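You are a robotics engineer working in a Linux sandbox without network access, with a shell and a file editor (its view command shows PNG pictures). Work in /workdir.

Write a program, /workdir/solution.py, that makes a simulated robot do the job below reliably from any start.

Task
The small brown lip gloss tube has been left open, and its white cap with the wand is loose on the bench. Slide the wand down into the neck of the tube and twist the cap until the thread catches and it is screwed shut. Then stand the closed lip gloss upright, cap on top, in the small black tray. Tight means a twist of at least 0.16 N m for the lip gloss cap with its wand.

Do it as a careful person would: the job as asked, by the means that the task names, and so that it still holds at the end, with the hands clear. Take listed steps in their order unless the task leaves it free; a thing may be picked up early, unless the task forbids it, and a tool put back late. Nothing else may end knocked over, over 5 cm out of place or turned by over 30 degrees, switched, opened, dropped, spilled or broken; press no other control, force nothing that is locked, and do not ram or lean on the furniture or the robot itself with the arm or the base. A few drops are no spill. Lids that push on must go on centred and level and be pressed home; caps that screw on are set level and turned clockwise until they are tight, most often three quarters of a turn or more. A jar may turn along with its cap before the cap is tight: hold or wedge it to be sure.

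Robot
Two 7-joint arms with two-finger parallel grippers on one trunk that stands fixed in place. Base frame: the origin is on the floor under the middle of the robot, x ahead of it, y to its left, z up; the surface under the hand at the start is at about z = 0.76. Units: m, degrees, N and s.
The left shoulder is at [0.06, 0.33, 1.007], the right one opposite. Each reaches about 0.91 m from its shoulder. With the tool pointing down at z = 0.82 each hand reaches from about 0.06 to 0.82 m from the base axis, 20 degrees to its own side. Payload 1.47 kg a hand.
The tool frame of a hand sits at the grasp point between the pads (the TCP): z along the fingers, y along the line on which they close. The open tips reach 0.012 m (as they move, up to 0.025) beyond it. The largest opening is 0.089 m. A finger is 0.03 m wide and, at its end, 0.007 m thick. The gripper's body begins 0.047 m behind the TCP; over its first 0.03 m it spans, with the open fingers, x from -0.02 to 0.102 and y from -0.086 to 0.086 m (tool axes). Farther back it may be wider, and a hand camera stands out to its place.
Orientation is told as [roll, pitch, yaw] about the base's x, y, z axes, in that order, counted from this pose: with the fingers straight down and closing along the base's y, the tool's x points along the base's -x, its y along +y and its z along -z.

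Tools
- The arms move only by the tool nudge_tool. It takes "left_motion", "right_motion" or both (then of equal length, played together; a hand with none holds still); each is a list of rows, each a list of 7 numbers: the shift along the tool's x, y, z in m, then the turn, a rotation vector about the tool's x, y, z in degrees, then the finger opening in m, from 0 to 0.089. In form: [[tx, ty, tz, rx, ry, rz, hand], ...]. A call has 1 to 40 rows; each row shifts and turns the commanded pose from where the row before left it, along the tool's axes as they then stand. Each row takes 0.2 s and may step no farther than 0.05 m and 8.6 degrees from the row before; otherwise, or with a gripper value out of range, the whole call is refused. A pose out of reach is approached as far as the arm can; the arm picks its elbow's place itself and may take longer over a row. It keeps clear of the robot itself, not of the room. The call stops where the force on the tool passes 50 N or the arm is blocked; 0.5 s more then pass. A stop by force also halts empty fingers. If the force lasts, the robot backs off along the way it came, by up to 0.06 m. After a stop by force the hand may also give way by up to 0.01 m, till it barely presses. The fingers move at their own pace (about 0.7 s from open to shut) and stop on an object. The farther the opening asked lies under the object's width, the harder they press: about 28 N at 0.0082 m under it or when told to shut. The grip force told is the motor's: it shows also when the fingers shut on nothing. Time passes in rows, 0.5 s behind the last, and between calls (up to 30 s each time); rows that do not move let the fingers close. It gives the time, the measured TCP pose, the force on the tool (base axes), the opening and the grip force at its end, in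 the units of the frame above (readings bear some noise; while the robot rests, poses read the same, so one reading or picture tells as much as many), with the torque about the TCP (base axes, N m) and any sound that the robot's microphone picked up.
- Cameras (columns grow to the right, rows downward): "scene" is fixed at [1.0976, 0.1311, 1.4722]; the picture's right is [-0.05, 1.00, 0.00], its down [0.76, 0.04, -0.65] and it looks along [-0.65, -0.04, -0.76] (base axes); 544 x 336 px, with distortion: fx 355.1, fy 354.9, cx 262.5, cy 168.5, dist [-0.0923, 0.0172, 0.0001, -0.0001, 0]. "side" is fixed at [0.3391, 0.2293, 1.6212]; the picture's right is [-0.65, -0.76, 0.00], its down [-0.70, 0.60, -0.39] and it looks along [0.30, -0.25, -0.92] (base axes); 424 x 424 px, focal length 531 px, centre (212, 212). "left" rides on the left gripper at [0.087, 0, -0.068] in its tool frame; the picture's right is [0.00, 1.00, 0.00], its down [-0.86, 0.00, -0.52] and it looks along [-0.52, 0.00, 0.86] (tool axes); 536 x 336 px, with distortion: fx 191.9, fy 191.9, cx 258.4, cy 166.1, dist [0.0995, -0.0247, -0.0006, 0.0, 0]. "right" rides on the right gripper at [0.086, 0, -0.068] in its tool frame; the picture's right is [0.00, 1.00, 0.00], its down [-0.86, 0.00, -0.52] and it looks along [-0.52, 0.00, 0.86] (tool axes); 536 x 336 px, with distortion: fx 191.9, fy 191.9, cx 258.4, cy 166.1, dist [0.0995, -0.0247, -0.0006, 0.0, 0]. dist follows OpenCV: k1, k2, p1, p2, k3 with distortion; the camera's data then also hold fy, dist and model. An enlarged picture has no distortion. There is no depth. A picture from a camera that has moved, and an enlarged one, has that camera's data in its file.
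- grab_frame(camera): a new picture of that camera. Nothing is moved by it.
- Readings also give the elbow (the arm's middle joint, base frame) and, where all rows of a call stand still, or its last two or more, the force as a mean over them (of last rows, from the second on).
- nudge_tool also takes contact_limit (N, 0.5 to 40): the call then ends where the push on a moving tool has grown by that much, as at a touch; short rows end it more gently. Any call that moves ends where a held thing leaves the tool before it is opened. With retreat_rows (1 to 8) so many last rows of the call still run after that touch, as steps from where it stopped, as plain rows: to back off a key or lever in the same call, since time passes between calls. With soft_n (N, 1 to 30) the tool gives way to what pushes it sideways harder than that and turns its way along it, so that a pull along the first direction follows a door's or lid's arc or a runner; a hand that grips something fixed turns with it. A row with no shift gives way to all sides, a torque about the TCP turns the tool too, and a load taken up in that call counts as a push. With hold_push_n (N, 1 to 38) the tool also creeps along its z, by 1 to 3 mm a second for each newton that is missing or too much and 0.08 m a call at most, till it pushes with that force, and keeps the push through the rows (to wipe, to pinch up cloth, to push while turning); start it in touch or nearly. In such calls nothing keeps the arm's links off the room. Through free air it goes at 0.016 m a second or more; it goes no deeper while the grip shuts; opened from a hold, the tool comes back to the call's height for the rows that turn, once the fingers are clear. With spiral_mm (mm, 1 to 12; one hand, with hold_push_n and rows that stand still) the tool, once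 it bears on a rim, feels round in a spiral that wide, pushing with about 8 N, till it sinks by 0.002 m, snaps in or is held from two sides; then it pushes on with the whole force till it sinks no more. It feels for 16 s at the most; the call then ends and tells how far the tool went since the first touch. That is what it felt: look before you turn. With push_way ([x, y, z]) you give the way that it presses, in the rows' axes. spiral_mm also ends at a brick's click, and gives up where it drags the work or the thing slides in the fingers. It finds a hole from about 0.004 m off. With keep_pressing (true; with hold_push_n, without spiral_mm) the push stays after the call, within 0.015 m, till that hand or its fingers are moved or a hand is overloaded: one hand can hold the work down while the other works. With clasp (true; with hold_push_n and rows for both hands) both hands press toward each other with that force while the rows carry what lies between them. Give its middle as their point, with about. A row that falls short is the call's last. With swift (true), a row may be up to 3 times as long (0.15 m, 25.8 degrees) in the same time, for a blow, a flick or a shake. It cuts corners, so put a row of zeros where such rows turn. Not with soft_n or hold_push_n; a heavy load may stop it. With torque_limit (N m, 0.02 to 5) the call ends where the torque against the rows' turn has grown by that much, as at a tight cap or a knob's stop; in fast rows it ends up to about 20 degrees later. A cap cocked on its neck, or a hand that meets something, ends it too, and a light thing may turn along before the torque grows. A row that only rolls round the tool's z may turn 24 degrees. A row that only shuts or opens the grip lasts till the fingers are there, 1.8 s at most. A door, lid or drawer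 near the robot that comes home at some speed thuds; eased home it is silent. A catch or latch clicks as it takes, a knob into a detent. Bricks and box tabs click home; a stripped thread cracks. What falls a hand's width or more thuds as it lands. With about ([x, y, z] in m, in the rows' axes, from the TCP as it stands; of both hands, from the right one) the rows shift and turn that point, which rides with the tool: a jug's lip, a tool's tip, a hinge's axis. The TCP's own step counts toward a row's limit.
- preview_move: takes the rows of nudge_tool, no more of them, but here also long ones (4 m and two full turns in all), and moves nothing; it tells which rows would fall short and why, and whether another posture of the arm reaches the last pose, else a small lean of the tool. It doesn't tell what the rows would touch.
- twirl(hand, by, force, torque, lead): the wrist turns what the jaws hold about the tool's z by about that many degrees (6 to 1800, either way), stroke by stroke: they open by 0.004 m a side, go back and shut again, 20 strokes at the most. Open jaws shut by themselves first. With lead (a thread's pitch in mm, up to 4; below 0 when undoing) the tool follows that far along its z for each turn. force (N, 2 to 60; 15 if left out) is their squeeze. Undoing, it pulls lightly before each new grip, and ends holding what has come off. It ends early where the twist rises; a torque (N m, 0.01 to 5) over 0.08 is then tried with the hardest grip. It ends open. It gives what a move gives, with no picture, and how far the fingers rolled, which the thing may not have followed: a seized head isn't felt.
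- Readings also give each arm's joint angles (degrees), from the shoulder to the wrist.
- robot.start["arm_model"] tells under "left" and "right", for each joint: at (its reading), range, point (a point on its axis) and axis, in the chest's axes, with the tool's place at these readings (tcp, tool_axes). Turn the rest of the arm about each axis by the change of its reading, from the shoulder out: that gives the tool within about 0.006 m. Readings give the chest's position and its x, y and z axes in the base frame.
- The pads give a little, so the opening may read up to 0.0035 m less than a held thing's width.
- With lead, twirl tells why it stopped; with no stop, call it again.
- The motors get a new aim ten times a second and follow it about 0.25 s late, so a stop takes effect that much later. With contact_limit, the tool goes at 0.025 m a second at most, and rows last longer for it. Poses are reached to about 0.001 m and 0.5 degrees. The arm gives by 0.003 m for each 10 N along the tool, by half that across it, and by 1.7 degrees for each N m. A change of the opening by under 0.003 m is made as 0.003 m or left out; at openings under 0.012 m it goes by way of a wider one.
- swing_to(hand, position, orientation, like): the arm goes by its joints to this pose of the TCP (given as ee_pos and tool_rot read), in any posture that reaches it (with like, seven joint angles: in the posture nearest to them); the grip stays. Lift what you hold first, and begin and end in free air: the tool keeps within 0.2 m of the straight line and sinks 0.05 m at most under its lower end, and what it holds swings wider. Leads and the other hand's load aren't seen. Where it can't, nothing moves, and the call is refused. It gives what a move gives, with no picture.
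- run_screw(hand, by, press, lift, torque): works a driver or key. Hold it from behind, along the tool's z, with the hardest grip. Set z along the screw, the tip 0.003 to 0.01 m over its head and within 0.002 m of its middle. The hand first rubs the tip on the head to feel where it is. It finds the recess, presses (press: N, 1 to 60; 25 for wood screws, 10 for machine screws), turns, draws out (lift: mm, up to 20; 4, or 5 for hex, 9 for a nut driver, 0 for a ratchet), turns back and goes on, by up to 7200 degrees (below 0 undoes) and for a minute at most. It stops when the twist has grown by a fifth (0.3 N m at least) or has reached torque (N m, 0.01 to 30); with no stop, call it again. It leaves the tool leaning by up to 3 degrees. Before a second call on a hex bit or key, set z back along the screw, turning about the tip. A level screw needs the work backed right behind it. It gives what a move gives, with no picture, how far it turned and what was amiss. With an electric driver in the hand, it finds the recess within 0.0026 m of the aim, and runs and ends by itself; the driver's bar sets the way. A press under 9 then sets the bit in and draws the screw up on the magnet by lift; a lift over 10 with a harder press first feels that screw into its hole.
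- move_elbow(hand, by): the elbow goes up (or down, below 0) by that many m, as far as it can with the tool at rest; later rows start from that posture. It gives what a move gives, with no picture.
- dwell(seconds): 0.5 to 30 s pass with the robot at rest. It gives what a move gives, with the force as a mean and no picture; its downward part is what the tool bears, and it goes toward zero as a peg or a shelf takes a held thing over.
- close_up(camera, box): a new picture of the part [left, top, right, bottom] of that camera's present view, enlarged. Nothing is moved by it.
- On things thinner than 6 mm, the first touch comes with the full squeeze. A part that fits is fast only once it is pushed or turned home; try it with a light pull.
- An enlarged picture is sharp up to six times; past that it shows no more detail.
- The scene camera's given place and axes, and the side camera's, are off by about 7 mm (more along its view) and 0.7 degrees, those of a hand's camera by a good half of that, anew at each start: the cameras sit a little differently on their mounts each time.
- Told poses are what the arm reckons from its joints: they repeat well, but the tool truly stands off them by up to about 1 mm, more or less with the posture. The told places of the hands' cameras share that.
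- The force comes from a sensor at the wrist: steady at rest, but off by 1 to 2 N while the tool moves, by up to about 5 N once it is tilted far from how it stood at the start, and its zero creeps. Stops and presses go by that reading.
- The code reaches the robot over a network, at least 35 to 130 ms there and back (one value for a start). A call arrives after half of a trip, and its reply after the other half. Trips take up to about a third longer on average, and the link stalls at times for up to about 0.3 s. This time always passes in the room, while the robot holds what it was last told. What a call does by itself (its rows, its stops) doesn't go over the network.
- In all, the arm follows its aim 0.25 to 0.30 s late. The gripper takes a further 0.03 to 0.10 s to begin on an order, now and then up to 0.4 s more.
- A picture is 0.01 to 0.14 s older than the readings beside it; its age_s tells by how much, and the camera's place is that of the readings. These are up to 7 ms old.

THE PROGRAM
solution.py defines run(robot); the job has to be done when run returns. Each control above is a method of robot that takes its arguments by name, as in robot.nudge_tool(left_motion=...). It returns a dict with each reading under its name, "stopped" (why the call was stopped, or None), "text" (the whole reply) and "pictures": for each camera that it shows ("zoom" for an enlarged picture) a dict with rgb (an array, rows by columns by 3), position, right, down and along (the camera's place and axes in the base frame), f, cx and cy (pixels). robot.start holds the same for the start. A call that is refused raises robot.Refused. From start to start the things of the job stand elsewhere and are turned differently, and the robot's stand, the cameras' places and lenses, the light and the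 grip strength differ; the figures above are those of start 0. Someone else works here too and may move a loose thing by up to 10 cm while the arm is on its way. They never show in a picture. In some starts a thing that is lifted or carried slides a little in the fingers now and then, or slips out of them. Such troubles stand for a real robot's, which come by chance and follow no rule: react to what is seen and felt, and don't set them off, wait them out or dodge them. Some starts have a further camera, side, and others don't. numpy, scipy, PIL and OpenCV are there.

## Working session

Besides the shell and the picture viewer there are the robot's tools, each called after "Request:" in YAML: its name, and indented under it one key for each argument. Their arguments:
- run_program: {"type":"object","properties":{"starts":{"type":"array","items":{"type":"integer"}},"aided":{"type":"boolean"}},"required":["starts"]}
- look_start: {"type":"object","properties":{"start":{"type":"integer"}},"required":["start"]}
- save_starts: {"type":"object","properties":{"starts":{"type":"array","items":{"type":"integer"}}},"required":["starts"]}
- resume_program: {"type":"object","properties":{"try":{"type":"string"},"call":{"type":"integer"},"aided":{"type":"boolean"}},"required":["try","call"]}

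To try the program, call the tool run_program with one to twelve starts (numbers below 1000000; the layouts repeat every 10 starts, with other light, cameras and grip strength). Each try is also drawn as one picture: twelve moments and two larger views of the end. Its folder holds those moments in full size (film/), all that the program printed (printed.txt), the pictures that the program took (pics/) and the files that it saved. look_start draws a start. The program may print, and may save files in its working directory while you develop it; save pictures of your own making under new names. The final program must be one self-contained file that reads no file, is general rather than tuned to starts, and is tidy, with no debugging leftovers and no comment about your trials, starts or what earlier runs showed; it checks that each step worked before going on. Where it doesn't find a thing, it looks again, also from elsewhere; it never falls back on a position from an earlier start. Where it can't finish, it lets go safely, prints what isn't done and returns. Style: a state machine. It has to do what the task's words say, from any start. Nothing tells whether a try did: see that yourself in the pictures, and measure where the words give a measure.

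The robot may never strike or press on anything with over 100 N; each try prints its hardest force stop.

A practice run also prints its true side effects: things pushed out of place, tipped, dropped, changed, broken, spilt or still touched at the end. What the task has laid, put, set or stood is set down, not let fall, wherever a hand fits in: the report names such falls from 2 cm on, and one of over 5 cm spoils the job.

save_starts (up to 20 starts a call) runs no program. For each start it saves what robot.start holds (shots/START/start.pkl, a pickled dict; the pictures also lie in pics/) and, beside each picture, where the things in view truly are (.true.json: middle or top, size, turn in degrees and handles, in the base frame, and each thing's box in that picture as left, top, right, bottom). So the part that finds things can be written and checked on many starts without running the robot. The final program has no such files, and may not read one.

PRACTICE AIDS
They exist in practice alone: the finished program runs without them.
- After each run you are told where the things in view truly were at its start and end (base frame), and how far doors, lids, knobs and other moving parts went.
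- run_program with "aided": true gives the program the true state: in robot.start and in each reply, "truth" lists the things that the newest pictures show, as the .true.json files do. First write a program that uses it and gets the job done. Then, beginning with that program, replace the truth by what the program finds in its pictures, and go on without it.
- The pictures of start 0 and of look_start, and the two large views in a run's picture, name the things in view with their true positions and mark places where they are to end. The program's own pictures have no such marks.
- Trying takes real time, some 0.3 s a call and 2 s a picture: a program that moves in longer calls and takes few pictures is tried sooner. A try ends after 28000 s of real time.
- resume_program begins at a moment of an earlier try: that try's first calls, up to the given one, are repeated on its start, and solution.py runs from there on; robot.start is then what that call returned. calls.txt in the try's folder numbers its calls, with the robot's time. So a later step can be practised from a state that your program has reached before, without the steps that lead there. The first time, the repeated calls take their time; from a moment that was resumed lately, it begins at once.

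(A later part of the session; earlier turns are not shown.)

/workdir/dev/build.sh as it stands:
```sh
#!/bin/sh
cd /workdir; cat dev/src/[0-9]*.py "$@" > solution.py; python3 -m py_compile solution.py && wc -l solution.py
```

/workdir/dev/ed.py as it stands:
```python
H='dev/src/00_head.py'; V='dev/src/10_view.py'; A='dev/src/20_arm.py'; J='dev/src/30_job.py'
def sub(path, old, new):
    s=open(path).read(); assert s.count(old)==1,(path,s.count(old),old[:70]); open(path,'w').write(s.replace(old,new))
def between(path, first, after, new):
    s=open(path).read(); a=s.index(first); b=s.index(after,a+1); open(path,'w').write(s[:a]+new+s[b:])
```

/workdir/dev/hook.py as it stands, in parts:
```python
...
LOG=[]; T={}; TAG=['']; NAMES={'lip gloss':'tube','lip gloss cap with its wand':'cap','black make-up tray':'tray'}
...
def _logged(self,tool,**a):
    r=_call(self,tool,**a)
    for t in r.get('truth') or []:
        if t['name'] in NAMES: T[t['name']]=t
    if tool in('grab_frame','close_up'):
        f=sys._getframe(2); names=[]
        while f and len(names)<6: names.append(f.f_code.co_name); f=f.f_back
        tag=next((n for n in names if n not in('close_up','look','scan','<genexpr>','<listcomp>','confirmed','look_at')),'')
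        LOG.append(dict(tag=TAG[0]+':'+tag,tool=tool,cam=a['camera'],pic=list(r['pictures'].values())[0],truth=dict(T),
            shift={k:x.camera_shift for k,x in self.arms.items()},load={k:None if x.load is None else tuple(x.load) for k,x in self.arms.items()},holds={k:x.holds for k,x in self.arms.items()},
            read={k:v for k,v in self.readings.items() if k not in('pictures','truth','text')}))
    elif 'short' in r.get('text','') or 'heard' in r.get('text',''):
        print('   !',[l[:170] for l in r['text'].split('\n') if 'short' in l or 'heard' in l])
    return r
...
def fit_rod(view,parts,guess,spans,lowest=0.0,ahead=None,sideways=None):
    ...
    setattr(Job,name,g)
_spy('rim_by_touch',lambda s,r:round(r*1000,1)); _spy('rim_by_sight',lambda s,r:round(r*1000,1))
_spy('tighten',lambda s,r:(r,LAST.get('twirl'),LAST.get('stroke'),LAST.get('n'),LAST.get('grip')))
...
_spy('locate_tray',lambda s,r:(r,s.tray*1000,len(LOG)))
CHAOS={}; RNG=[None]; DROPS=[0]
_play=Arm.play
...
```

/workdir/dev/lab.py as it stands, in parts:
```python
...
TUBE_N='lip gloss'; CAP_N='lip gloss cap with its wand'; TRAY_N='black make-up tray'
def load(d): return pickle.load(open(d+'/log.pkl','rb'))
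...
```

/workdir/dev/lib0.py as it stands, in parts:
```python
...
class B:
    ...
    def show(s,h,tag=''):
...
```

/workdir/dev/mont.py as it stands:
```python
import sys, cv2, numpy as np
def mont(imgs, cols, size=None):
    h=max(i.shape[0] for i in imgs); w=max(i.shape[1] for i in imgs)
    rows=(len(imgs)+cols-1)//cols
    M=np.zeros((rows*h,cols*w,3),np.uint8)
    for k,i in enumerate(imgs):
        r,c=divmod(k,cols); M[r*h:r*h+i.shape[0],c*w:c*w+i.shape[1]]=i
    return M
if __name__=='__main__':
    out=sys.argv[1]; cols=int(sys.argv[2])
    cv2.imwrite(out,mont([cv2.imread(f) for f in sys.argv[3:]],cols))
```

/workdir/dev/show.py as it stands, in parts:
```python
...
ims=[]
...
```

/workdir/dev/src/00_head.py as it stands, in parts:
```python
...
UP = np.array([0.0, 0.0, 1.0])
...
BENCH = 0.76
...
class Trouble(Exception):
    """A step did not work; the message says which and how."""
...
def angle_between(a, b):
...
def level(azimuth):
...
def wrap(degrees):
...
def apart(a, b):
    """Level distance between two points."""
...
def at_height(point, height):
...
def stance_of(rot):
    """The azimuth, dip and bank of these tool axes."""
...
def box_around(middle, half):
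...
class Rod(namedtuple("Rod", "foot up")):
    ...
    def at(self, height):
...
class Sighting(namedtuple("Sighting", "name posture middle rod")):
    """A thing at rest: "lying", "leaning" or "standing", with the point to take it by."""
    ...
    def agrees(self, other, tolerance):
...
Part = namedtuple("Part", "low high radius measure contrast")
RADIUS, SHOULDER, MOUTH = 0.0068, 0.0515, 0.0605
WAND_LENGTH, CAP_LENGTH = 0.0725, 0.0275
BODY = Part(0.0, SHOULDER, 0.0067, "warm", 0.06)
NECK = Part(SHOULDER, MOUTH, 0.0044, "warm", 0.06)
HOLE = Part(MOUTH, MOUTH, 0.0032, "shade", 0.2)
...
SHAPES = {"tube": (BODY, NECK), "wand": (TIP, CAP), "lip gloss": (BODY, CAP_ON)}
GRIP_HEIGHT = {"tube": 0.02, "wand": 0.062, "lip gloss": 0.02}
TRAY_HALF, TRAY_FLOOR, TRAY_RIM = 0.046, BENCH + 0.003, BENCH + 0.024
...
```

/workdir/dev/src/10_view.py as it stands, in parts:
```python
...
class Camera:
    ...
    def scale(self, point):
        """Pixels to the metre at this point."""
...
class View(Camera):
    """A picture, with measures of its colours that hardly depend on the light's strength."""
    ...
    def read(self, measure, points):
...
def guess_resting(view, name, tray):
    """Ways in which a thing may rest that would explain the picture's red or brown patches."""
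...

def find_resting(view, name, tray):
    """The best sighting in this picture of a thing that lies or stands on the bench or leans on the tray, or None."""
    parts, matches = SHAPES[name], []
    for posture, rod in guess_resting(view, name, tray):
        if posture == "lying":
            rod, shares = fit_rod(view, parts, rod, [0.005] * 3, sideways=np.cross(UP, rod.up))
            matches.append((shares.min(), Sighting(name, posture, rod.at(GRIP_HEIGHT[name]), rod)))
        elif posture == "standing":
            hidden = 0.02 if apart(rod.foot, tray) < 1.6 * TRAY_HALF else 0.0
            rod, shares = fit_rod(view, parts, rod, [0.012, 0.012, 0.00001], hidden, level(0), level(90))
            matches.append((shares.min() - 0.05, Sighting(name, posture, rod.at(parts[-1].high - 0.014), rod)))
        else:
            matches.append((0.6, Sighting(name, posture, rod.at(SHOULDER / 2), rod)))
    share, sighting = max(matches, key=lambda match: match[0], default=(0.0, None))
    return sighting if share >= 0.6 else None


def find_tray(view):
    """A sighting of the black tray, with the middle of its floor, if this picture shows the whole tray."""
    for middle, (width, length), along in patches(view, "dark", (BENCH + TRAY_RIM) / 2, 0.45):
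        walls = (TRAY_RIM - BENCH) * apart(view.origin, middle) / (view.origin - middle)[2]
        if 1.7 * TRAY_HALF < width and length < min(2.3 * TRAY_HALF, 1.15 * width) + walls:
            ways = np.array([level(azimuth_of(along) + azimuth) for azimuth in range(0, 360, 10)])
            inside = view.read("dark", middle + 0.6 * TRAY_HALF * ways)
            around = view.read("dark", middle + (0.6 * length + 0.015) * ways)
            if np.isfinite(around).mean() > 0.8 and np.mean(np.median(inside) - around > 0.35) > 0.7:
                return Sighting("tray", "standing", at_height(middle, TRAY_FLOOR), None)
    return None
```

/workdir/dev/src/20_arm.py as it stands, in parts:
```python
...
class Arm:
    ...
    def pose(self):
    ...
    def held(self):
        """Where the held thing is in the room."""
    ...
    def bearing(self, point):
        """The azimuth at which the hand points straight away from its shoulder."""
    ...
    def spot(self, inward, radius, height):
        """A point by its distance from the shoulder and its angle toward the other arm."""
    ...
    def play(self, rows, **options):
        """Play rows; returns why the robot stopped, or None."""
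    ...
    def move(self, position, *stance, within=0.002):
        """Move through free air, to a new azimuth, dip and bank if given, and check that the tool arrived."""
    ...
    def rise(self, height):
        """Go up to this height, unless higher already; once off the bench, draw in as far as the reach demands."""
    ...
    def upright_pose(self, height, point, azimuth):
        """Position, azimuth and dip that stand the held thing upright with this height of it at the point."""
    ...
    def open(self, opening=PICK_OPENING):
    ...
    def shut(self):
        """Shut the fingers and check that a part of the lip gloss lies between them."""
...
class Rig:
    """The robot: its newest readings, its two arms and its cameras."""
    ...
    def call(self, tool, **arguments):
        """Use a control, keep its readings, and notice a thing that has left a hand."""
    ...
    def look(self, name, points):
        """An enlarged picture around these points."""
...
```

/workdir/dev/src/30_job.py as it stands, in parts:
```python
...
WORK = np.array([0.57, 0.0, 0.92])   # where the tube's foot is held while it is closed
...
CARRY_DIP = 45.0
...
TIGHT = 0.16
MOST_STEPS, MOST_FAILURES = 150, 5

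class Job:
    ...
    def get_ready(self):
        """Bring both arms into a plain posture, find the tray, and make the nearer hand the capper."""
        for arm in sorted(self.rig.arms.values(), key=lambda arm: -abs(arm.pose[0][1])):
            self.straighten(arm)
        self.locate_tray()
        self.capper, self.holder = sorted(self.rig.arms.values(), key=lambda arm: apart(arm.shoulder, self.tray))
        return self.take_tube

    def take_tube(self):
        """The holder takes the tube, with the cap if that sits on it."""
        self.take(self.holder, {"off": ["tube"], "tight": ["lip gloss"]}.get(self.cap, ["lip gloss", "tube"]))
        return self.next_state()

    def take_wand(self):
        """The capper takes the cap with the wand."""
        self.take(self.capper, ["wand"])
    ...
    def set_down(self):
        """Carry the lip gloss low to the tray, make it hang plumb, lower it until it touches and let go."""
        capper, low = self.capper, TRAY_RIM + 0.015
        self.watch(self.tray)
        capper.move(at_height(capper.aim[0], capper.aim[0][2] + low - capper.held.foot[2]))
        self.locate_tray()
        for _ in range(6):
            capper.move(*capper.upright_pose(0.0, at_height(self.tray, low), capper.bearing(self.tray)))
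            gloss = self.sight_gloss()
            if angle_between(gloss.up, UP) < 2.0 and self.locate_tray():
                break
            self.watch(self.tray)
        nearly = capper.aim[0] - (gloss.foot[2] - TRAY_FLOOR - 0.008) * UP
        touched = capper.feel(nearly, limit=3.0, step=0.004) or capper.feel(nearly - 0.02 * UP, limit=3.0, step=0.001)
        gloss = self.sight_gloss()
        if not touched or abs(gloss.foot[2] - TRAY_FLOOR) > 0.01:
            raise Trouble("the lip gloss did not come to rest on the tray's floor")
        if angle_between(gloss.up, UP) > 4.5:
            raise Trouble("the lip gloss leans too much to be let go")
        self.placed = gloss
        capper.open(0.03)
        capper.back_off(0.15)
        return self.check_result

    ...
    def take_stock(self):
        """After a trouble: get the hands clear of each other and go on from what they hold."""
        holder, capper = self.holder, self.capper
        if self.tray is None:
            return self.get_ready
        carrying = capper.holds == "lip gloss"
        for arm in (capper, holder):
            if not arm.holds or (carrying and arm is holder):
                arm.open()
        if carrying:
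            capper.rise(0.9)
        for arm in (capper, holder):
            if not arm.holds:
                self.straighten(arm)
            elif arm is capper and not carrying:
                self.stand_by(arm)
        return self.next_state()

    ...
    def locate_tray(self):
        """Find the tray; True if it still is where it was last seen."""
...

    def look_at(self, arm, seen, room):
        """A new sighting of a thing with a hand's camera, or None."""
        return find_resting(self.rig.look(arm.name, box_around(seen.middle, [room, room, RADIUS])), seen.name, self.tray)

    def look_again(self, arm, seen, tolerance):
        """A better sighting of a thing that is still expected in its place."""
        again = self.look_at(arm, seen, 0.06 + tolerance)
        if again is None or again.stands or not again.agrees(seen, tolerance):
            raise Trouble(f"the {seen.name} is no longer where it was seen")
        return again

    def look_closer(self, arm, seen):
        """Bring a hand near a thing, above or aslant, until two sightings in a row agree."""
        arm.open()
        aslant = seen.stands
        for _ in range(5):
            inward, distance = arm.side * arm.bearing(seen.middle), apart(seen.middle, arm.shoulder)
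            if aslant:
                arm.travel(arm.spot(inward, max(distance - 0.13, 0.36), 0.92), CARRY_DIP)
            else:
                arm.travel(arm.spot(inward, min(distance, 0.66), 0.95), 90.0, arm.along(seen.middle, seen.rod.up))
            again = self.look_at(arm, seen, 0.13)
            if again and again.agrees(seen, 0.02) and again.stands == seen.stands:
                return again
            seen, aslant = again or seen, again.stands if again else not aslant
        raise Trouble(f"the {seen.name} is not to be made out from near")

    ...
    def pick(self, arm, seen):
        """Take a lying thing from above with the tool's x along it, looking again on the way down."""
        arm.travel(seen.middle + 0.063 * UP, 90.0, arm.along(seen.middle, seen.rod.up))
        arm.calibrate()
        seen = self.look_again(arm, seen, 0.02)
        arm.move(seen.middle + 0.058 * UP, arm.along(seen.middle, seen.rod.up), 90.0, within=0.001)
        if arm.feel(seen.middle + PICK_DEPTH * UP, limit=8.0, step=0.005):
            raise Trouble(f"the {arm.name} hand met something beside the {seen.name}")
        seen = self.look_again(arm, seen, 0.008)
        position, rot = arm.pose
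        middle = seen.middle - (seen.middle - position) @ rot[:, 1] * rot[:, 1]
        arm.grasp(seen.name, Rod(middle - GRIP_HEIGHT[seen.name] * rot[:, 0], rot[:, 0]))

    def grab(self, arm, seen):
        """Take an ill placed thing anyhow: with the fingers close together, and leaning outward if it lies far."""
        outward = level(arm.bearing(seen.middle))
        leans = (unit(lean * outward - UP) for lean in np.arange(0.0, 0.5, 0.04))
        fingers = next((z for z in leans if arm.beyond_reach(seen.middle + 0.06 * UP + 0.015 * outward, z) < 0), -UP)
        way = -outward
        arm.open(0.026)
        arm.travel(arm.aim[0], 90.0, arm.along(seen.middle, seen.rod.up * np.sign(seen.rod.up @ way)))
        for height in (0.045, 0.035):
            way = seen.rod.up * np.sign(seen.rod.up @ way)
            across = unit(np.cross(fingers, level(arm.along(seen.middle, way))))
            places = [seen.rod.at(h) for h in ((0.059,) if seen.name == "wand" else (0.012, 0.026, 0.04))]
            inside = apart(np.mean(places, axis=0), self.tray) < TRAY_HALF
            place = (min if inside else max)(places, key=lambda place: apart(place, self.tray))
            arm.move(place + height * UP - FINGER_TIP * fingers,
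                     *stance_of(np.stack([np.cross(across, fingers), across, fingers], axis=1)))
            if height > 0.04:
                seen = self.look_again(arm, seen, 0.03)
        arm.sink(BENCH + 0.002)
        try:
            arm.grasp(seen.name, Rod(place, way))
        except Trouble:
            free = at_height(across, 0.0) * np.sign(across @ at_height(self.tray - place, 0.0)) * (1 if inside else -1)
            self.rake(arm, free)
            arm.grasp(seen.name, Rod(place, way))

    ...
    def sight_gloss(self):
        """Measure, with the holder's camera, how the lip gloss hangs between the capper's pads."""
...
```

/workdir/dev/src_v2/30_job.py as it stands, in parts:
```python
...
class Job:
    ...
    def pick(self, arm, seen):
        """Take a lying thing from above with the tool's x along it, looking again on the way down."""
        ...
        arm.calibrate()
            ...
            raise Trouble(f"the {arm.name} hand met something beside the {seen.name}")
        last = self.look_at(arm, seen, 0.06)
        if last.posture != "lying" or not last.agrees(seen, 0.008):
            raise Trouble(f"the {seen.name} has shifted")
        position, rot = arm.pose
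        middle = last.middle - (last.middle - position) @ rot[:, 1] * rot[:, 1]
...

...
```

View /workdir/dev/m.png

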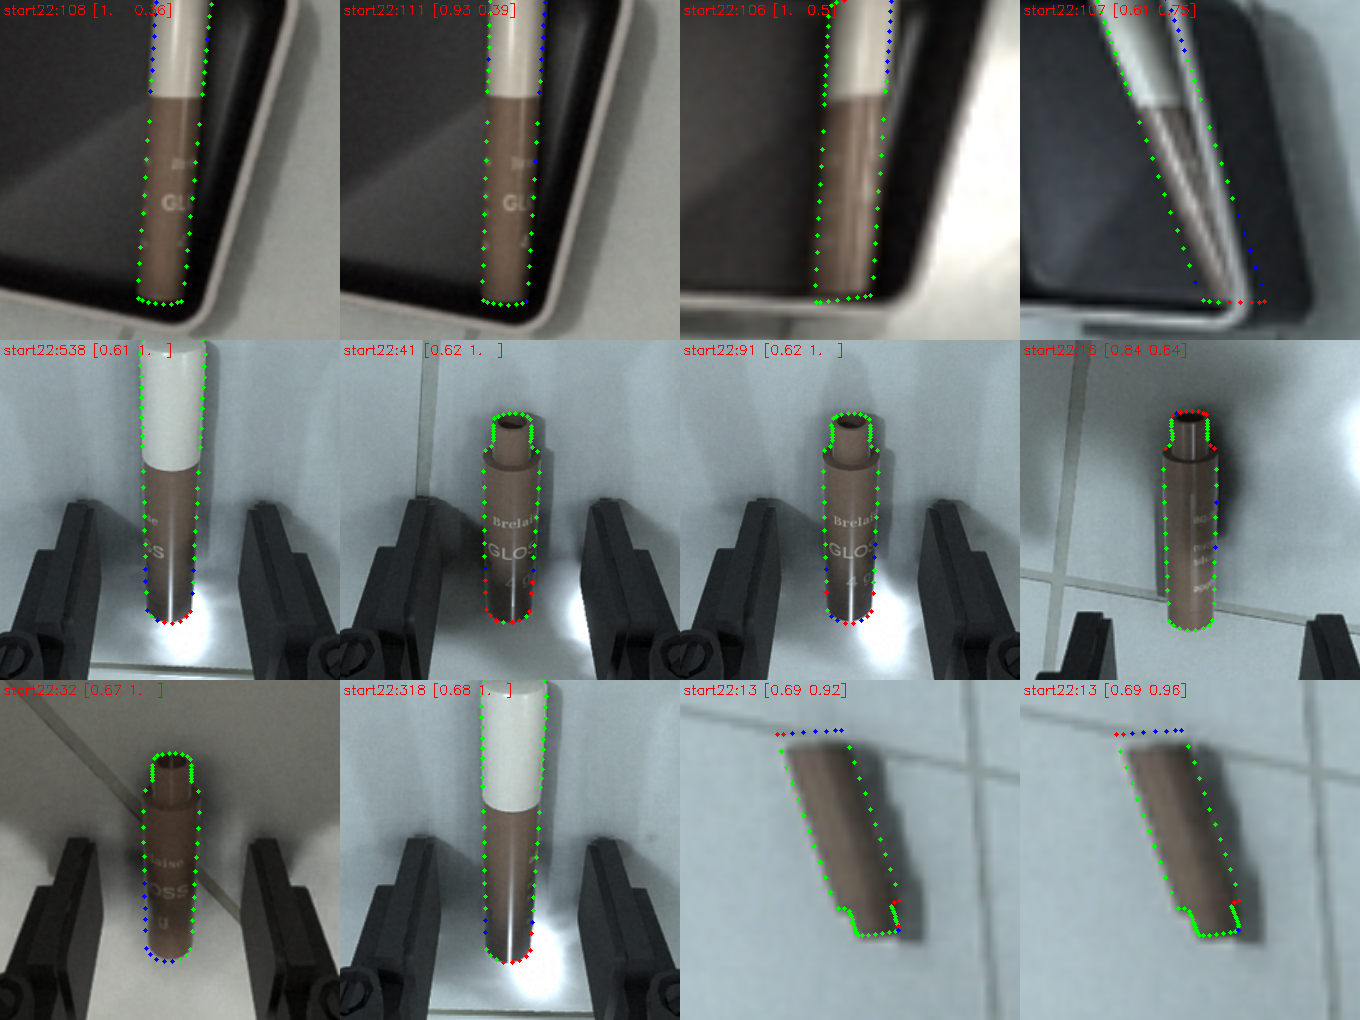

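```bash
cd /workdir && python3 - <<'E'
exec(open('dev/ed.py').read())
sub(H,'BODY = Part(0.0, SHOULDER, 0.0067, "warm", 0.06)','BODY = Part(0.0, SHOULDER, 0.0067, "warm", 0.05)')
sub(H,'NECK = Part(SHOULDER, MOUTH, 0.0044, "warm", 0.06)','NECK = Part(SHOULDER, MOUTH, 0.0044, "warm", 0.05)')
between(V,'def find_resting(','def find_tray','''def find_resting(view, name, tray, known=()):
    """The best sighting in this picture of a thing that lies or stands on the bench or leans on the tray, or None."""
    parts, matches, enough = SHAPES[name], [], 0.56
    for posture, rod in (*known, *guess_resting(view, name, tray)):
        if posture == "lying":
            rod, shares = fit_rod(view, parts, rod, [0.005] * 3, sideways=np.cross(UP, rod.up))
            score, height = (shares.min() + shares.mean()) / 2, GRIP_HEIGHT[name]
        elif posture == "standing":
            hidden = 0.02 if apart(rod.foot, tray) < 1.6 * TRAY_HALF else 0.0
            rod, shares = fit_rod(view, parts, rod, [0.012, 0.012, 0.00001], hidden, level(0), level(90))
            score, height = shares.min() - 0.05, parts[-1].high - 0.014
        else:
            score, height = enough, SHOULDER / 2
        matches.append((score, Sighting(name, posture, rod.at(height), rod)))
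    score, sighting = max(matches, key=lambda match: match[0], default=(0.0, None))
    return sighting if score >= enough else None


def dark_share(view, middle):
    """How much of a ring as wide as the tray's floor is dark, against the bench around it."""
    ways, middle = np.array([level(azimuth) for azimuth in range(0, 360, 10)]), at_height(middle, (BENCH + TRAY_RIM) / 2)
    around = np.nan_to_num(view.read("dark", middle + 2 * TRAY_HALF * ways))
    return np.mean(view.read("dark", middle + 0.7 * TRAY_HALF * ways) - np.percentile(around, 25) > 0.35)


''')
between(J,'    def look_at(','    def look_closer(','''    def look_at(self, arm, seen, room):
        """A new sighting of a thing with a hand's camera, or None."""
        view = self.rig.look(arm.name, box_around(seen.middle, [room, room, RADIUS]))
        return find_resting(view, seen.name, self.tray, [] if seen.posture == "leaning" else [(seen.posture, seen.rod)])

    def look_again(self, arm, seen):
        """A better sighting of a lying or leaning thing that is still expected in its place."""
        again = self.look_at(arm, seen, 0.08)
        if again is None or again.stands or not again.agrees(seen, 0.03):
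            raise Trouble(f"the {seen.name} is no longer where it was seen")
        return again

''')
sub(J,'self.look_again(arm, seen, 0.02)','self.look_again(arm, seen)')
sub(J,'self.look_again(arm, seen, 0.03)','self.look_again(arm, seen)')
sub(J,'''        seen = self.look_again(arm, seen, 0.008)
''','''        last = self.look_at(arm, seen, 0.06)
        if last and last.agrees(seen, 0.008) and last.rod.up @ seen.rod.up > 0.9:
            seen = last
''')
between(J,'''        capper.move(at_height(capper.aim[0], capper.aim[0][2] + low''','''        nearly =''','''        self.locate_tray()
        capper.move(at_height(capper.aim[0], capper.aim[0][2] + low - capper.held.foot[2]))
        for _ in range(4):
            capper.move(*capper.upright_pose(0.0, at_height(self.tray, low), capper.bearing(self.tray)))
            gloss = self.sight_gloss()
            if angle_between(gloss.up, UP) < 2.0:
                break
        views = (self.rig.look(name, box_around(self.tray, [0.1, 0.1, 0.0])) for name in self.rig.cameras if name != capper.name)
        if not any(dark_share(view, self.tray) > 0.65 for view in views):
            raise Trouble("the tray is no longer where it was seen")
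''')
sub(J,'''            capper.rise(0.9)
        for arm''','''            capper.rise(0.93)
            capper.move(capper.spot(0.0, 0.5, 0.97), 0.0, CARRY_DIP)
        for arm''')
sub(J,'MOST_STEPS, MOST_FAILURES = 150, 5','MOST_STEPS, MOST_FAILURES = 300, 5')
sub('dev/hook.py',"CHAOS={}","_ds=dark_share\ndef dark_share(v,m):\n    r=_ds(v,m); print('    dark',LOG[-1]['cam'],round(r,2)); return r\nCHAOS={}")
sub('dev/hook.py',"'confirmed','look_at')","'confirmed','look_at','look_again')")
E
cat > dev/evalfind.py <<'E'
exec(open('dev/lab.py').read())
from collections import Counter
C=Counter()
for o in pickle.load(open('dev/set.pkl','rb')):
    v=View(o['pic']); s=find_resting(v,o['name'],o['tray'])
    if s is None: r='miss' if o['inview'] else 'out'
    elif apart(s.middle,o['true'])>0.045: r='FALSE'
    elif s.stands!=(o['posture']=='standing'): r='POSTURE'
    else: r='ok'
    C[o['name'],o['posture'],'far' if o['tag']=='search' else 'near',r]+=1
    if r=='FALSE' or (r in('miss','POSTURE') and o['tag']!='search'): print(o['id'],o['cam'],o['name'],o['posture'],r,o['true'],None if s is None else (s.posture,s.middle),round(v.scale(o['true'])))
print('; '.join(' '.join(k)+f' {C[k]}' for k in sorted(C) if k[-1]!='out'))
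E
python3 dev/evalfind.py; dev/build.sh dev/hook.py
```

```text
019_start24:36 left wand lying FALSE [ 0.51 -0.05  0.77] ('lying', array([0.93, 0.  , 0.77])) 3976
020_start3:67 scene tube standing FALSE [0.63 0.3  0.79] ('lying', array([ 0.63, -0.55,  0.77])) 627
020_start3:159 right tube standing FALSE [0.63 0.3  0.79] ('lying', array([0.93, 0.01, 0.77])) 555
lip gloss lying far ok 18; lip gloss lying near ok 27; lip gloss standing far POSTURE 1; lip gloss standing far ok 3; lip gloss standing near ok 1; tube lying far ok 34; tube lying near ok 62; tube standing far FALSE 2; tube standing far POSTURE 2; tube standing far miss 11; tube standing far ok 24; tube standing near ok 2; wand lying far FALSE 1; wand lying far miss 8; wand lying far ok 14; wand lying near ok 34
1250 solution.py
```

```bash
cd /workdir && python3 - <<'E'
exec(open('dev/ed.py').read())
sub(V,'parts, matches, enough = SHAPES[name], [], 0.56','parts, matches, enough = SHAPES[name], [], 0.55 if known else 0.66')
E
python3 dev/evalfind.py; dev/build.sh dev/hook.py
```

```text
lip gloss lying far ok 18; lip gloss lying near ok 27; lip gloss standing far POSTURE 1; lip gloss standing far ok 3; lip gloss standing near ok 1; tube lying far ok 34; tube lying near ok 62; tube standing far POSTURE 2; tube standing far miss 11; tube standing far ok 24; tube standing near ok 2; wand lying far miss 8; wand lying far ok 14; wand lying near ok 34
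1250 solution.py
```

Request:
run_program:
  starts: [22,3,30,31]
  aided: true

```text
start 22: the program ran to its end; ended at 199 s after 147 calls; force stops 0; side effects: none; picture: runs/028_start22/film.png
truly, at the start (base frame, m): lip gloss middle [0.59, 0.12, 0.767], turned -90.0 degrees; black make-up tray top [0.73, 0.092, 0.763], turned 177.0 degrees; lip gloss cap with its wand middle [0.609, 0.0, 0.767], turned -90.0 degrees
truly, at the end (base frame, m): lip gloss middle [0.721, 0.089, 0.794], turned 141.0 degrees; black make-up tray top [0.73, 0.092, 0.763], turned 177.0 degrees; lip gloss cap with its wand middle [0.721, 0.089, 0.807], turned 55.0 degrees; make-up tray middle [0.73, 0.092, 0.772], turned 177.0 degrees; slim lipstick cap middle [0.936, 0.057, 0.828], turned 170.0 degrees; lipstick cap middle [0.937, 0.081, 0.816], turned 172.0 degrees; lipstick cap middle [0.938, 0.106, 0.806], turned 174.0 degrees; eye pencil middle [0.919, -0.018, 0.835], turned -89.0 degrees; lipstick cap middle [0.962, 0.102, 0.808], turned 169.0 degrees; lipstick cap middle [0.963, 0.077, 0.814], turned 176.0 degrees; lip crayon middle [0.944, -0.017, 0.827], turned -91.0 degrees; blusher brush middle [0.964, -0.021, 0.833], turned -89.0 degrees; blue lip balm cap middle [0.993, 0.099, 0.804], turned 172.0 degrees; liner brush middle [0.995, -0.034, 0.847], turned -89.0 degrees; concealer stick cap middle [1.022, 0.075, 0.835], turned 172.0 degrees; concealer stick middle [1.022, 0.075, 0.804], turned 172.0 degrees
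    tighten (0.16, ('e wrist rose to the torque asked for', 342.0), ': the torque grew by the amount asked; the', 1, (27.6, 28.0))
The lip gloss is screwed shut and stands in the tray.

start 3: the program ran to its end; ended at 176 s after 129 calls; force stops 0; side effects: none; picture: runs/028_start3/film.png
truly, at the start (base frame, m): lip gloss middle [0.49, 0.02, 0.767], turned -90.0 degrees; black make-up tray top [0.597, -0.216, 0.763], turned -71.0 degrees; make-up tray middle [0.597, -0.216, 0.772], turned -71.0 degrees; lip gloss cap with its wand middle [0.509, -0.1, 0.767], turned -90.0 degrees; eye pencil middle [0.819, -0.118, 0.835], turned -89.0 degrees; lipstick cap middle [0.838, 0.006, 0.806], turned 174.0 degrees; lipstick cap middle [0.837, -0.019, 0.816], turned 172.0 degrees; slim lipstick cap middle [0.836, -0.043, 0.828], turned 170.0 degrees; lipstick cap middle [0.862, 0.003, 0.808], turned 169.0 degrees; blusher brush middle [0.864, -0.121, 0.833], turned -89.0 degrees; lipstick cap middle [0.863, -0.023, 0.814], turned 176.0 degrees; liner brush middle [0.895, -0.134, 0.847], turned -89.0 degrees; blue lip balm cap middle [0.893, -0.001, 0.804], turned 172.0 degrees; mini mascara cap with its wand middle [0.887, -0.026, 0.796], turned 172.0 degrees
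truly, at the end (base frame, m): lip gloss middle [0.589, -0.212, 0.794], turned -32.0 degrees; black make-up tray top [0.597, -0.216, 0.763], turned -71.0 degrees; lip gloss cap with its wand middle [0.589, -0.212, 0.807], turned 63.0 degrees; make-up tray middle [0.597, -0.216, 0.772], turned -71.0 degrees; lipstick cap middle [0.838, 0.006, 0.806], turned 174.0 degrees; lipstick cap middle [0.837, -0.019, 0.816], turned 172.0 degrees; eye pencil middle [0.819, -0.118, 0.835], turned -89.0 degrees; lipstick cap middle [0.862, 0.003, 0.808], turned 169.0 degrees; lipstick cap middle [0.863, -0.023, 0.814], turned 176.0 degrees; mini mascara cap with its wand middle [0.887, -0.026, 0.796], turned 172.0 degrees; blue lip balm cap middle [0.893, -0.001, 0.804], turned 172.0 degrees; concealer stick cap middle [0.922, -0.025, 0.835], turned 172.0 degrees
    tighten (0.16, ('e wrist rose to the torque asked for', 382.0), '): the torque grew by the amount asked; th', 1, (27.9, 27.9))
The lip gloss is screwed shut and stands in the tray.

start 30: the program ran to its end; ended at 350 s after 316 calls; force stops 0; side effects: none; picture: runs/028_start30/film.png
truly, at the start (base frame, m): lip gloss middle [0.59, 0.12, 0.767], turned -90.0 degrees; black make-up tray top [0.779, 0.133, 0.763], turned -101.0 degrees; lip gloss cap with its wand middle [0.609, 0.0, 0.767], turned -90.0 degrees
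truly, at the end (base frame, m): lip gloss middle [0.78, 0.113, 0.794], turned 179.0 degrees; black make-up tray top [0.779, 0.133, 0.763], turned -101.0 degrees; lip gloss cap with its wand middle [0.78, 0.113, 0.807], turned 50.0 degrees; make-up tray middle [0.779, 0.133, 0.772], turned -101.0 degrees; lipstick cap middle [0.937, 0.081, 0.816], turned 172.0 degrees; slim lipstick cap middle [0.936, 0.057, 0.828], turned 170.0 degrees; lipstick cap middle [0.938, 0.106, 0.806], turned 174.0 degrees; eye pencil middle [0.919, -0.018, 0.835], turned -89.0 degrees; lipstick cap middle [0.962, 0.102, 0.808], turned 169.0 degrees; lipstick cap middle [0.963, 0.077, 0.814], turned 176.0 degrees; lip crayon middle [0.944, -0.017, 0.827], turned -91.0 degrees; mini mascara cap with its wand middle [0.987, 0.074, 0.796], turned 172.0 degrees; blue lip balm cap middle [0.993, 0.099, 0.804], turned 172.0 degrees; blusher brush middle [0.964, -0.021, 0.833], turned -89.0 degrees; concealer stick cap middle [1.022, 0.075, 0.835], turned 172.0 degrees; liner brush middle [0.995, -0.034, 0.847], turned -89.0 degrees
take_tube: the right hand shut to 0.0 mm
size_up: the wand slipped out of the left hand
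size_up: the tube slipped out of the right hand
size_up: the tube slipped out of the right hand
size_up: the tube slipped out of the right hand
    tighten (0.16, ('e wrist rose to the torque asked for', 342.0), ': the torque grew by the amount asked; the', 1, (27.1, 28.0))
The lip gloss is screwed shut and stands in the tray.

start 31: the program ran to its end; ended at 608 s after 515 calls; force stops 0; side effects: none; picture: runs/028_start31/film.png
truly, at the start (base frame, m): lip gloss middle [0.54, 0.07, 0.767], turned -90.0 degrees; black make-up tray top [0.681, 0.108, 0.763], turned 149.0 degrees; lip gloss cap with its wand middle [0.559, -0.05, 0.767], turned -90.0 degrees; make-up tray middle [0.681, 0.108, 0.772], turned 149.0 degrees
truly, at the end (base frame, m): lip gloss middle [0.684, 0.106, 0.794], turned -125.0 degrees; black make-up tray top [0.681, 0.108, 0.763], turned 149.0 degrees; lip gloss cap with its wand middle [0.684, 0.106, 0.807], turned 151.0 degrees; make-up tray middle [0.681, 0.108, 0.772], turned 149.0 degrees; lipstick cap middle [0.888, 0.056, 0.806], turned 174.0 degrees; lipstick cap middle [0.887, 0.031, 0.816], turned 172.0 degrees; slim lipstick cap middle [0.886, 0.007, 0.828], turned 170.0 degrees; lipstick cap middle [0.912, 0.052, 0.808], turned 169.0 degrees; eye pencil middle [0.869, -0.068, 0.835], turned -89.0 degrees; lipstick cap middle [0.913, 0.027, 0.814], turned 176.0 degrees; lip crayon middle [0.894, -0.067, 0.827], turned -91.0 degrees; blue lip balm cap middle [0.943, 0.049, 0.804], turned 172.0 degrees; mini mascara cap with its wand middle [0.937, 0.024, 0.796], turned 172.0 degrees; blusher brush middle [0.914, -0.071, 0.833], turned -89.0 degrees; concealer stick cap middle [0.972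, 0.025, 0.835], turned 172.0 degrees; concealer stick middle [0.972, 0.025, 0.804], turned 172.0 degrees
truly, parts that move: compact lid turns from 0 (shut) to 130 (open) degrees: -0 at the start, -0 to -0 on the way, -0 at the end
size_up: the tube slipped out of the right hand
size_up: the tube slipped out of the right hand
take_tube: the tube is no longer where it was seen
size_up: the tube slipped out of the right hand
size_up: the tube slipped out of the right hand
size_up: the tube slipped out of the right hand
take_tube: the tube is not to be made out from near
size_up: the tube slipped out of the right hand
take_stock: the wand slipped out of the left hand
    tighten (0.16, (' the strokes slip, at about 0.16 N m', 367.0), ': the torque grew by the amount asked; the', 8, (21.9, 21.9))
The lip gloss is screwed shut and stands in the tray.
```

```bash
cd /workdir; cat > dev/turned.py <<'E'
exec(open('dev/lab.py').read())
for d in sorted(sum((glob.glob(p) for p in sys.argv[1:]),[])):
    try: log=load(d)
    except Exception: continue
    r=[e['truth'] for e in log if e['tag'].endswith('rim_by_sight') and CAP_N in e['truth']]
    if len(r)>1:
        a,b=r[-2:]; dc=a[CAP_N]['yaw']-b[CAP_N]['yaw']; dt=a[TUBE_N]['yaw']-b[TUBE_N]['yaw']
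        t=[l for l in open(d+'/trace.txt') if 'tighten' in l][-1]
        print(d[5:],'cap',wrap(dc),'tube',wrap(dt),'rel',360+wrap(dc-dt),t.strip()[8:].replace('the torque grew by the amount asked','grew')[:130])
E
python3 dev/turned.py 'runs/02[0578]*'; grep -v "tip-mouth\|fit s\|rim_by\|locate_tray\|> pick" runs/028_start31/trace.txt | sed 's/ l\[.*//; s/array//; s/ pic[0-9]*//; s/look_closer//' | tr -s ' ' | tr '\n' ';' | cut -c1-2600
```

```text
025_start20 cap -12.0 tube 1.0 rel 347.0 (0.16, (' the strokes slip, at about 0.18 N m', 381.0), ': grew; the', 2, (22.0, 21.9))
025_start22 cap -7.0 tube 4.0 rel 349.0 (0.16, ('e wrist rose to the torque asked for', 354.0), ': grew; the', 1, (27.8, 28.0))
025_start24 cap 11.0 tube 21.0 rel 350.0 (0.16, ('e wrist rose to the torque asked for', 341.0), '): grew; th', 1, (28.0, 28.1))
025_start3 cap -7.0 tube 1.0 rel 352.0 (0.16, ('e wrist rose to the torque asked for', 354.0), '): grew; th', 1, (27.8, 27.1))
027_start22 cap -9.0 tube 2.0 rel 349.0 (0.16, ('e wrist rose to the torque asked for', 353.0), ': grew; the', 1, (27.6, 28.3))
027_start3 cap -10.0 tube -1.0 rel 351.0 (0.16, ('e wrist rose to the torque asked for', 342.0), '): grew; th', 1, (27.5, 27.6))
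028_start22 cap 0.0 tube 10.0 rel 350.0 (0.16, ('e wrist rose to the torque asked for', 342.0), ': grew; the', 1, (27.6, 28.0))
028_start3 cap 39.0 tube 48.0 rel 351.0 (0.16, ('e wrist rose to the torque asked for', 382.0), '): grew; th', 1, (27.9, 27.9))
028_start30 cap -10.0 tube 1.0 rel 349.0 (0.16, ('e wrist rose to the torque asked for', 342.0), ': grew; the', 1, (27.1, 28.0))
028_start31 cap 6.0 tube 23.0 rel 343.0 (0.16, (' the strokes slip, at about 0.16 N m', 367.0), ': grew; the', 8, (21.9, 21.9))
[0s] get_ready;[10s] take_tube; ('tube', 'lying', ([550.76, 72.6 , 766.8 ]));[33s] take_wand; ('wand', 'lying', ([531.89, -48.63, 766.8 ]));[64s] size_up;size_up: the tube slipped out of the right hand;[78s] take_stock;[90s] take_tube; ('tube', 'lying', ([ 567.2 , -173.01, 766.8 ]));[112s] size_up;size_up: the tube slipped out of the right hand;[116s] take_stock;[121s] take_tube; ('tube', 'lying', ([ 557.23, -197.79, 766.8 ]));take_tube: the tube is no longer where it was seen;[131s] take_stock;[137s] take_tube; ('tube', 'lying', ([ 602.8 , -262.66, 766.8 ]));[158s] size_up;size_up: the tube slipped out of the right hand;[162s] take_stock; ! ['heard: thud'];[166s] take_tube; ('tube', 'lying', ([ 577.44, -254.63, 766.8 ]));[183s] size_up;size_up: the tube slipped out of the right hand;[192s] take_stock;[201s] take_tube; ('tube', 'lying', ([ 591.75, -253. , 766.8 ]));[222s] size_up;size_up: the tube slipped out of the right hand;[237s] take_stock;[249s] take_tube;take_tube: the tube is not to be made out from near;[293s] take_stock;[298s] take_tube; ('tube', 'standing', ([ 594.76, -109.36, 806.5 ])); > take_standing r ;[315s] put_by; > lay_down r ;[336s] take_tube; ('tube', 'lying', ([503.86, -13.29, 766.8 ]));[362s] size_up;size_up: the tube slipped out of the right hand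;[373s] take_stock;take_stock: the wand slipped out of the left hand;[376s] take_stock;[387s] take_tube; ('tube', 'lying', ([ 616.9 , -217.93, 766.8 ]));[406s] take_wand; ('wand', 'lying', ([613.57, 234.37, 766.8 ]));[431s] size_up;[443s] insert_wand;[476s] screw_shut; tighten (0.16, (' the strokes slip, at about 0.16 N m', 367.0), ': the torque grew by the amount asked; the', 8, (21.9, 21.9));[580s] take_over; > take_standing l ;[591s] set_down; dark right 1.0;[607s] check_result; fit check_result d [ 0.6 -0.58 -1.41] lean 1.4 [1. 0.93];The lip gloss is screwed shut and stands in the tray.;
```

```bash
cd /workdir && grep -n "twirl" -B1 -A5 runs/028_start31/calls.txt | cut -d- -f2- | tr '\n' ';'; N=$(grep twirl runs/028_start31/calls.txt | cut -d' ' -f1); cat > dev/x1.py <<'E'


def run(robot):
    np.set_printoptions(precision=3, suppress=True, linewidth=200)
    rig=Rig(robot); c,h=rig.arms['left'],rig.arms['right']; h.opening=0.0
    def truth():
        r=rig.call('close_up',camera='right',box=[200,100,330,182]); t={x['name']:x for x in r['truth']}
        a,b=t['lip gloss']['yaw'],t['lip gloss cap with its wand']['yaw']; return a,b,wrap(a-b)
    print(truth())
    def stroke(step,n,label,depth=0.0):
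        c.open(0.025); c.aim=c.pose
        c.move(c.aim[0]-depth*UP,c.bearing(WORK)+36,90.0); c.play([np.zeros(6)]*3)
        z=c.read('wrist_torque'),h.read('wrist_torque'),c.read('wrist_force'); c.shut()
        f1=c.read('wrist_force')-z[2]
        c.play([[0,0,0,0,0,step]]*n); a=c.read('wrist_torque')-z[0]; c.play([np.zeros(6)]*4)
        print(label,'end %.3f rest %.3f'%(a[2],(c.read('wrist_torque')-z[0])[2]),'holder',h.read('wrist_torque')-z[1],'F',f1.round(1),(c.read('wrist_force')-z[2]).round(1),truth(),c.read('gripper_force'),c.read('width'))
    stroke(2,10,'slow'); stroke(8,5,'mid'); stroke(24,3,'fast'); stroke(24,5,'fast5'); stroke(24,5,'fast5')
    stroke(24,4,'shallow',-0.008); stroke(24,4,'deep',0.0095)
E
dev/build.sh dev/x1.py; echo $N
```

```text
455 487.5 s nudge_tool;456:456 525.2 s twirl;457 528.1 s nudge_tool;458 529.4 s nudge_tool;459 531.0 s nudge_tool;460 532.1 s nudge_tool;461 534.9 s nudge_tool;1173 solution.py
456
```

Request:
resume_program:
  try: "028_start31"
  call: 456
  aided: true

```text
start 31: the program ran to its end; ended at 596 s after 50 calls; force stops 0; side effects: lip gloss is still touched; lip gloss/cap is still touched; picture: runs/029_start31/film.png
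truly, at the start (base frame, m): lip gloss middle [0.54, 0.07, 0.767], turned -90.0 degrees; black make-up tray top [0.681, 0.108, 0.763], turned 149.0 degrees; lip gloss cap with its wand middle [0.559, -0.05, 0.767], turned -90.0 degrees; make-up tray middle [0.681, 0.108, 0.772], turned 149.0 degrees
truly, at the end (base frame, m): lip gloss middle [0.57, -0.002, 0.947], turned -141.0 degrees; black make-up tray top [0.681, 0.108, 0.763], turned 149.0 degrees; lip gloss cap with its wand middle [0.57, -0.002, 0.959], turned 134.0 degrees; make-up tray middle [0.681, 0.108, 0.772], turned 149.0 degrees; eye pencil middle [0.869, -0.068, 0.835], turned -89.0 degrees; slim lipstick cap middle [0.886, 0.007, 0.828], turned 170.0 degrees; lipstick cap middle [0.887, 0.031, 0.816], turned 172.0 degrees; lip crayon middle [0.894, -0.067, 0.827], turned -91.0 degrees; lipstick cap middle [0.888, 0.056, 0.806], turned 174.0 degrees; blusher brush middle [0.914, -0.071, 0.833], turned -89.0 degrees; lipstick cap middle [0.913, 0.027, 0.814], turned 176.0 degrees; lipstick cap middle [0.912, 0.052, 0.808], turned 169.0 degrees; mini mascara cap with its wand middle [0.937, 0.024, 0.796], turned 172.0 degrees; blue lip balm cap middle [0.943, 0.049, 0.804], turned 172.0 degrees; concealer stick cap middle [0.972, 0.025, 0.835], turned 172.0 degrees; concealer stick middle [0.972, 0.025, 0.804], turned 172.0 degrees
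truly, parts that move: compact lid turns from 0 (shut) to 130 (open) degrees: -0 at the start, -0 to -0 on the way, -0 at the end
(-114.0, 164.0, 82.0)
slow end 0.080 rest 0.070 holder [-0.01  0.01 -0.09] F [ 0.1 -0.7  0.2] [ 0.4 -1.2  0. ] (-114.0, 164.0, 82.0) 22.0 0.0135
mid end 0.140 rest 0.110 holder [ 0.07 -0.05 -0.07] F [-0.1 -1.5  0.3] [-0.3 -1.3  0.4] (-114.0, 163.0, 83.0) 21.9 0.0132
fast end 0.100 rest 0.070 holder [ 0.12 -0.08 -0.1 ] F [ 0.2 -0.3 -0.2] [-0.1  0.5 -0.1] (-116.0, 161.0, 83.0) 21.7 0.0132
fast5 end 0.060 rest 0.060 holder [ 0.03 -0.09 -0.06] F [ 0.5 -1.   0.2] [2.5 1.  0.4] (-120.0, 156.0, 84.0) 21.7 0.0135
fast5 end 0.090 rest 0.060 holder [ 0.   -0.03 -0.07] F [ 0.3 -1.1  0. ] [ 1.  -0.8  0.3] (-139.0, 137.0, 84.0) 21.6 0.0132
shallow end 0.080 rest 0.050 holder [ 0.   -0.03  0.  ] F [ 0.1 -0.7  0.1] [0.5 1.4 0.9] (-140.0, 135.0, 85.0) 21.5 0.0132
deep end 0.090 rest 0.070 holder [ 0.07 -0.04 -0.02] F [ 0.  -0.7 -0.1] [1.1 2.  0.2] (-141.0, 134.0, 85.0) 22.0 0.0132
```

```bash
cd /workdir && cat > dev/x1.py <<'E'


def run(robot):
    np.set_printoptions(precision=3, suppress=True, linewidth=200)
    rig=Rig(robot); c,h=rig.arms['left'],rig.arms['right']; h.opening=0.0
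    def truth():
        r=rig.call('close_up',camera='right',box=[200,100,330,182]); t={x['name']:x for x in r['truth']}
        a,b=t['lip gloss']['yaw'],t['lip gloss cap with its wand']['yaw']; return int(a),int(wrap(a-b))
    home=c.aim[0].copy()
    def back(by=60):
        c.open(0.022); c.aim=c.pose; c.move(home,c.bearing(WORK)+by,90.0)
    def A():
        back(); c.shut(); c.play([[0,0,0,0,0,24]]*5); return truth()
    def B():
        back(); c.opening=0.0; c.play([[0,0,0,0,0,24]]*6); return truth()
    def C():
        back(); c.shut(); c.play([[0,0,0,3,0,0]]); c.play([[0,0,0,0,0,12]]*3); return truth()+(np.round(c.read('wrist_torque'),2).tolist(),)
    print('A',[A() for _ in range(10)])
    print('B',[B() for _ in range(8)])
    for _ in range(2):
        r=rig.call('twirl',hand='left',by=200.0,force=30.0,torque=0.25); print(r['stopped'][-40:],truth())
    print('C',[C() for _ in range(3)])
    back()
    z=[]
    for _ in range(12): rig.call('dwell',seconds=0.5); z.append(c.read('wrist_torque')[2])
    print(np.array(z))
    c.shut(); 
    for lim in (0.10,0.12,0.14,0.16,0.18):
        c.aim=c.pose; a=stance_of(c.pose[1])[0]; s=c.play([[0,0,0,0,0,6]]*4,torque_limit=lim); print(lim,bool(s),round(a-stance_of(c.pose[1])[0],1),end='; '); back(); c.shut()
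E
dev/build.sh dev/x1.py
```

```text
1184 solution.py
```

Request:
resume_program:
  try: "028_start31"
  call: 456
  aided: true

```text
start 31: the program crashed; ended at 689 s after 83 calls; force stops 0; side effects: lip gloss is still touched; picture: runs/030_start31/film.png
truly, at the start (base frame, m): lip gloss middle [0.54, 0.07, 0.767], turned -90.0 degrees; black make-up tray top [0.681, 0.108, 0.763], turned 149.0 degrees; lip gloss cap with its wand middle [0.559, -0.05, 0.767], turned -90.0 degrees; make-up tray middle [0.681, 0.108, 0.772], turned 149.0 degrees
truly, at the end (base frame, m): lip gloss middle [0.569, -0.004, 0.946], turned 157.0 degrees; black make-up tray top [0.681, 0.108, 0.763], turned 149.0 degrees; lip gloss cap with its wand middle [0.569, -0.004, 0.959], turned 71.0 degrees; make-up tray middle [0.681, 0.108, 0.772], turned 149.0 degrees; eye pencil middle [0.869, -0.068, 0.835], turned -89.0 degrees; slim lipstick cap middle [0.886, 0.007, 0.828], turned 170.0 degrees; lipstick cap middle [0.887, 0.031, 0.816], turned 172.0 degrees; lip crayon middle [0.894, -0.067, 0.827], turned -91.0 degrees; lipstick cap middle [0.888, 0.056, 0.806], turned 174.0 degrees; blusher brush middle [0.914, -0.071, 0.833], turned -89.0 degrees; lipstick cap middle [0.913, 0.027, 0.814], turned 176.0 degrees; lipstick cap middle [0.912, 0.052, 0.808], turned 169.0 degrees; mini mascara cap with its wand middle [0.937, 0.024, 0.796], turned 172.0 degrees; blue lip balm cap middle [0.943, 0.049, 0.804], turned 172.0 degrees; concealer stick cap middle [0.972, 0.025, 0.835], turned 172.0 degrees; concealer stick middle [0.972, 0.025, 0.804], turned 172.0 degrees
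A [(-119, 84), (-141, 84), (-142, 85), (-142, 86), (-143, 86), (-143, 86), (-144, 86), (-144, 86), (-144, 86), (-144, 87)]
B [(-144, 87), (-151, 86), (-176, 87), (161, 87), (159, 87), (158, 87), (157, 86), (157, 86)]
Traceback (most recent call last):
  File "solution.py", line 1176, in run
    r=rig.call('twirl',hand='left',by=200.0,force=30.0,torque=0.25); print(r['stopped'][-40:],truth())
                                                                           ~~~~~~~~~~~~^^^^^^
TypeError: 'NoneType' object is not subscriptable
```

```bash
cd /workdir && grep -n "made out" -B2 runs/028_start31/trace.txt | cut -c1-100; grep -n "shut to" -B4 -A4 runs/028_start30/trace.txt | cut -c1-100; python3 - <<'E'
exec(open('dev/lab.py').read())
log=load('runs/028_start31')
idx=[i for i,e in enumerate(log) if e['tag']=='take_tube:look_closer' and e['truth'][TUBE_N]['tilt']<20]
print(idx)
for i in [idx[0]-2,idx[0]-1]+idx:
    e=log[i]; v=View(e['pic']); s=find_resting(v,'tube',np.array([.68,.108,0])); print(i,e['cam'],v.origin,s and (s.posture,s.middle*1000))
    for p,rod in list(guess_resting(v,'tube',np.zeros(3)))[:3]:
        r,s=fit_rod(v,SHAPES['tube'],rod,[0.005]*3,sideways=np.cross(UP,rod.up)) if p=='lying' else fit_rod(v,SHAPES['tube'],rod,[0.012,0.012,0.00001],0,level(0),level(90))
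        print('     ',p,s,end='')
    print()
import os; os.system('python3 dev/show.py 3 0.7 028_start31:'+','.join(map(str,idx[:6])))
E
```

```text
41-[237s pic114] take_stock l[14, 26, -5, 149, -40, -88, 5] r[3, 40, 11, 134, -33, -81, -2]
42-[249s pic114] take_tube l[6, 33, -7, 140, 0, -83, 4] r[16, 0, -16, 107, 0, 58, 0]
43:take_tube: the tube is not to be made out from near
2-    locate_tray (False, array([778.95, 113.37, 763.  ]), 22)
3-[10s pic22] take_tube l[11, 0, -11, 108, 0, 57, 0] r[15, 0, -15, 108, 0, 57, 0]
4-    look_closer ('tube', 'lying', array([598.92, 119.02, 766.8 ]))
5-    > pick r 
6:take_tube: the right hand shut to 0.0 mm
7-[30s pic28] take_stock l[11, 0, -11, 108, 0, 57, 0] r[34, 62, 11, 52, -11, 66, -136]
8-[44s pic28] take_tube l[11, 0, -11, 108, 0, 57, 0] r[13, 1, -13, 107, 0, 58, 0]
9-    look_closer ('tube', 'lying', array([522.3 ,  94.97, 766.8 ]))
10-    > pick r 
[137, 138, 139, 140, 141, 154]
135 side [ 0.55 -0.03  1.64] None

136 right [ 0.71 -0.09  1.17] None
      lying [0.53 0.79]      lying [0.53 1.  ]      standing [0.5 1. ]
137 right [ 0.56 -0.45  1.03] None

138 right [ 0.68 -0.39  1.02] None
      standing [0.57 0.83]      standing [0.57 0.83]
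139 right [ 0.56 -0.45  1.03] None

140 right [ 0.68 -0.39  1.02] None
      standing [0.6  0.83]      standing [0.6  0.83]
141 right [ 0.56 -0.45  1.03] None

154 right [ 0.49 -0.16  1.03] ('standing', array([ 596.16, -112.24,  806.5 ]))
      lying [0.5 0.9]      lying [0.44 1.  ]      standing [1. 1.]
```

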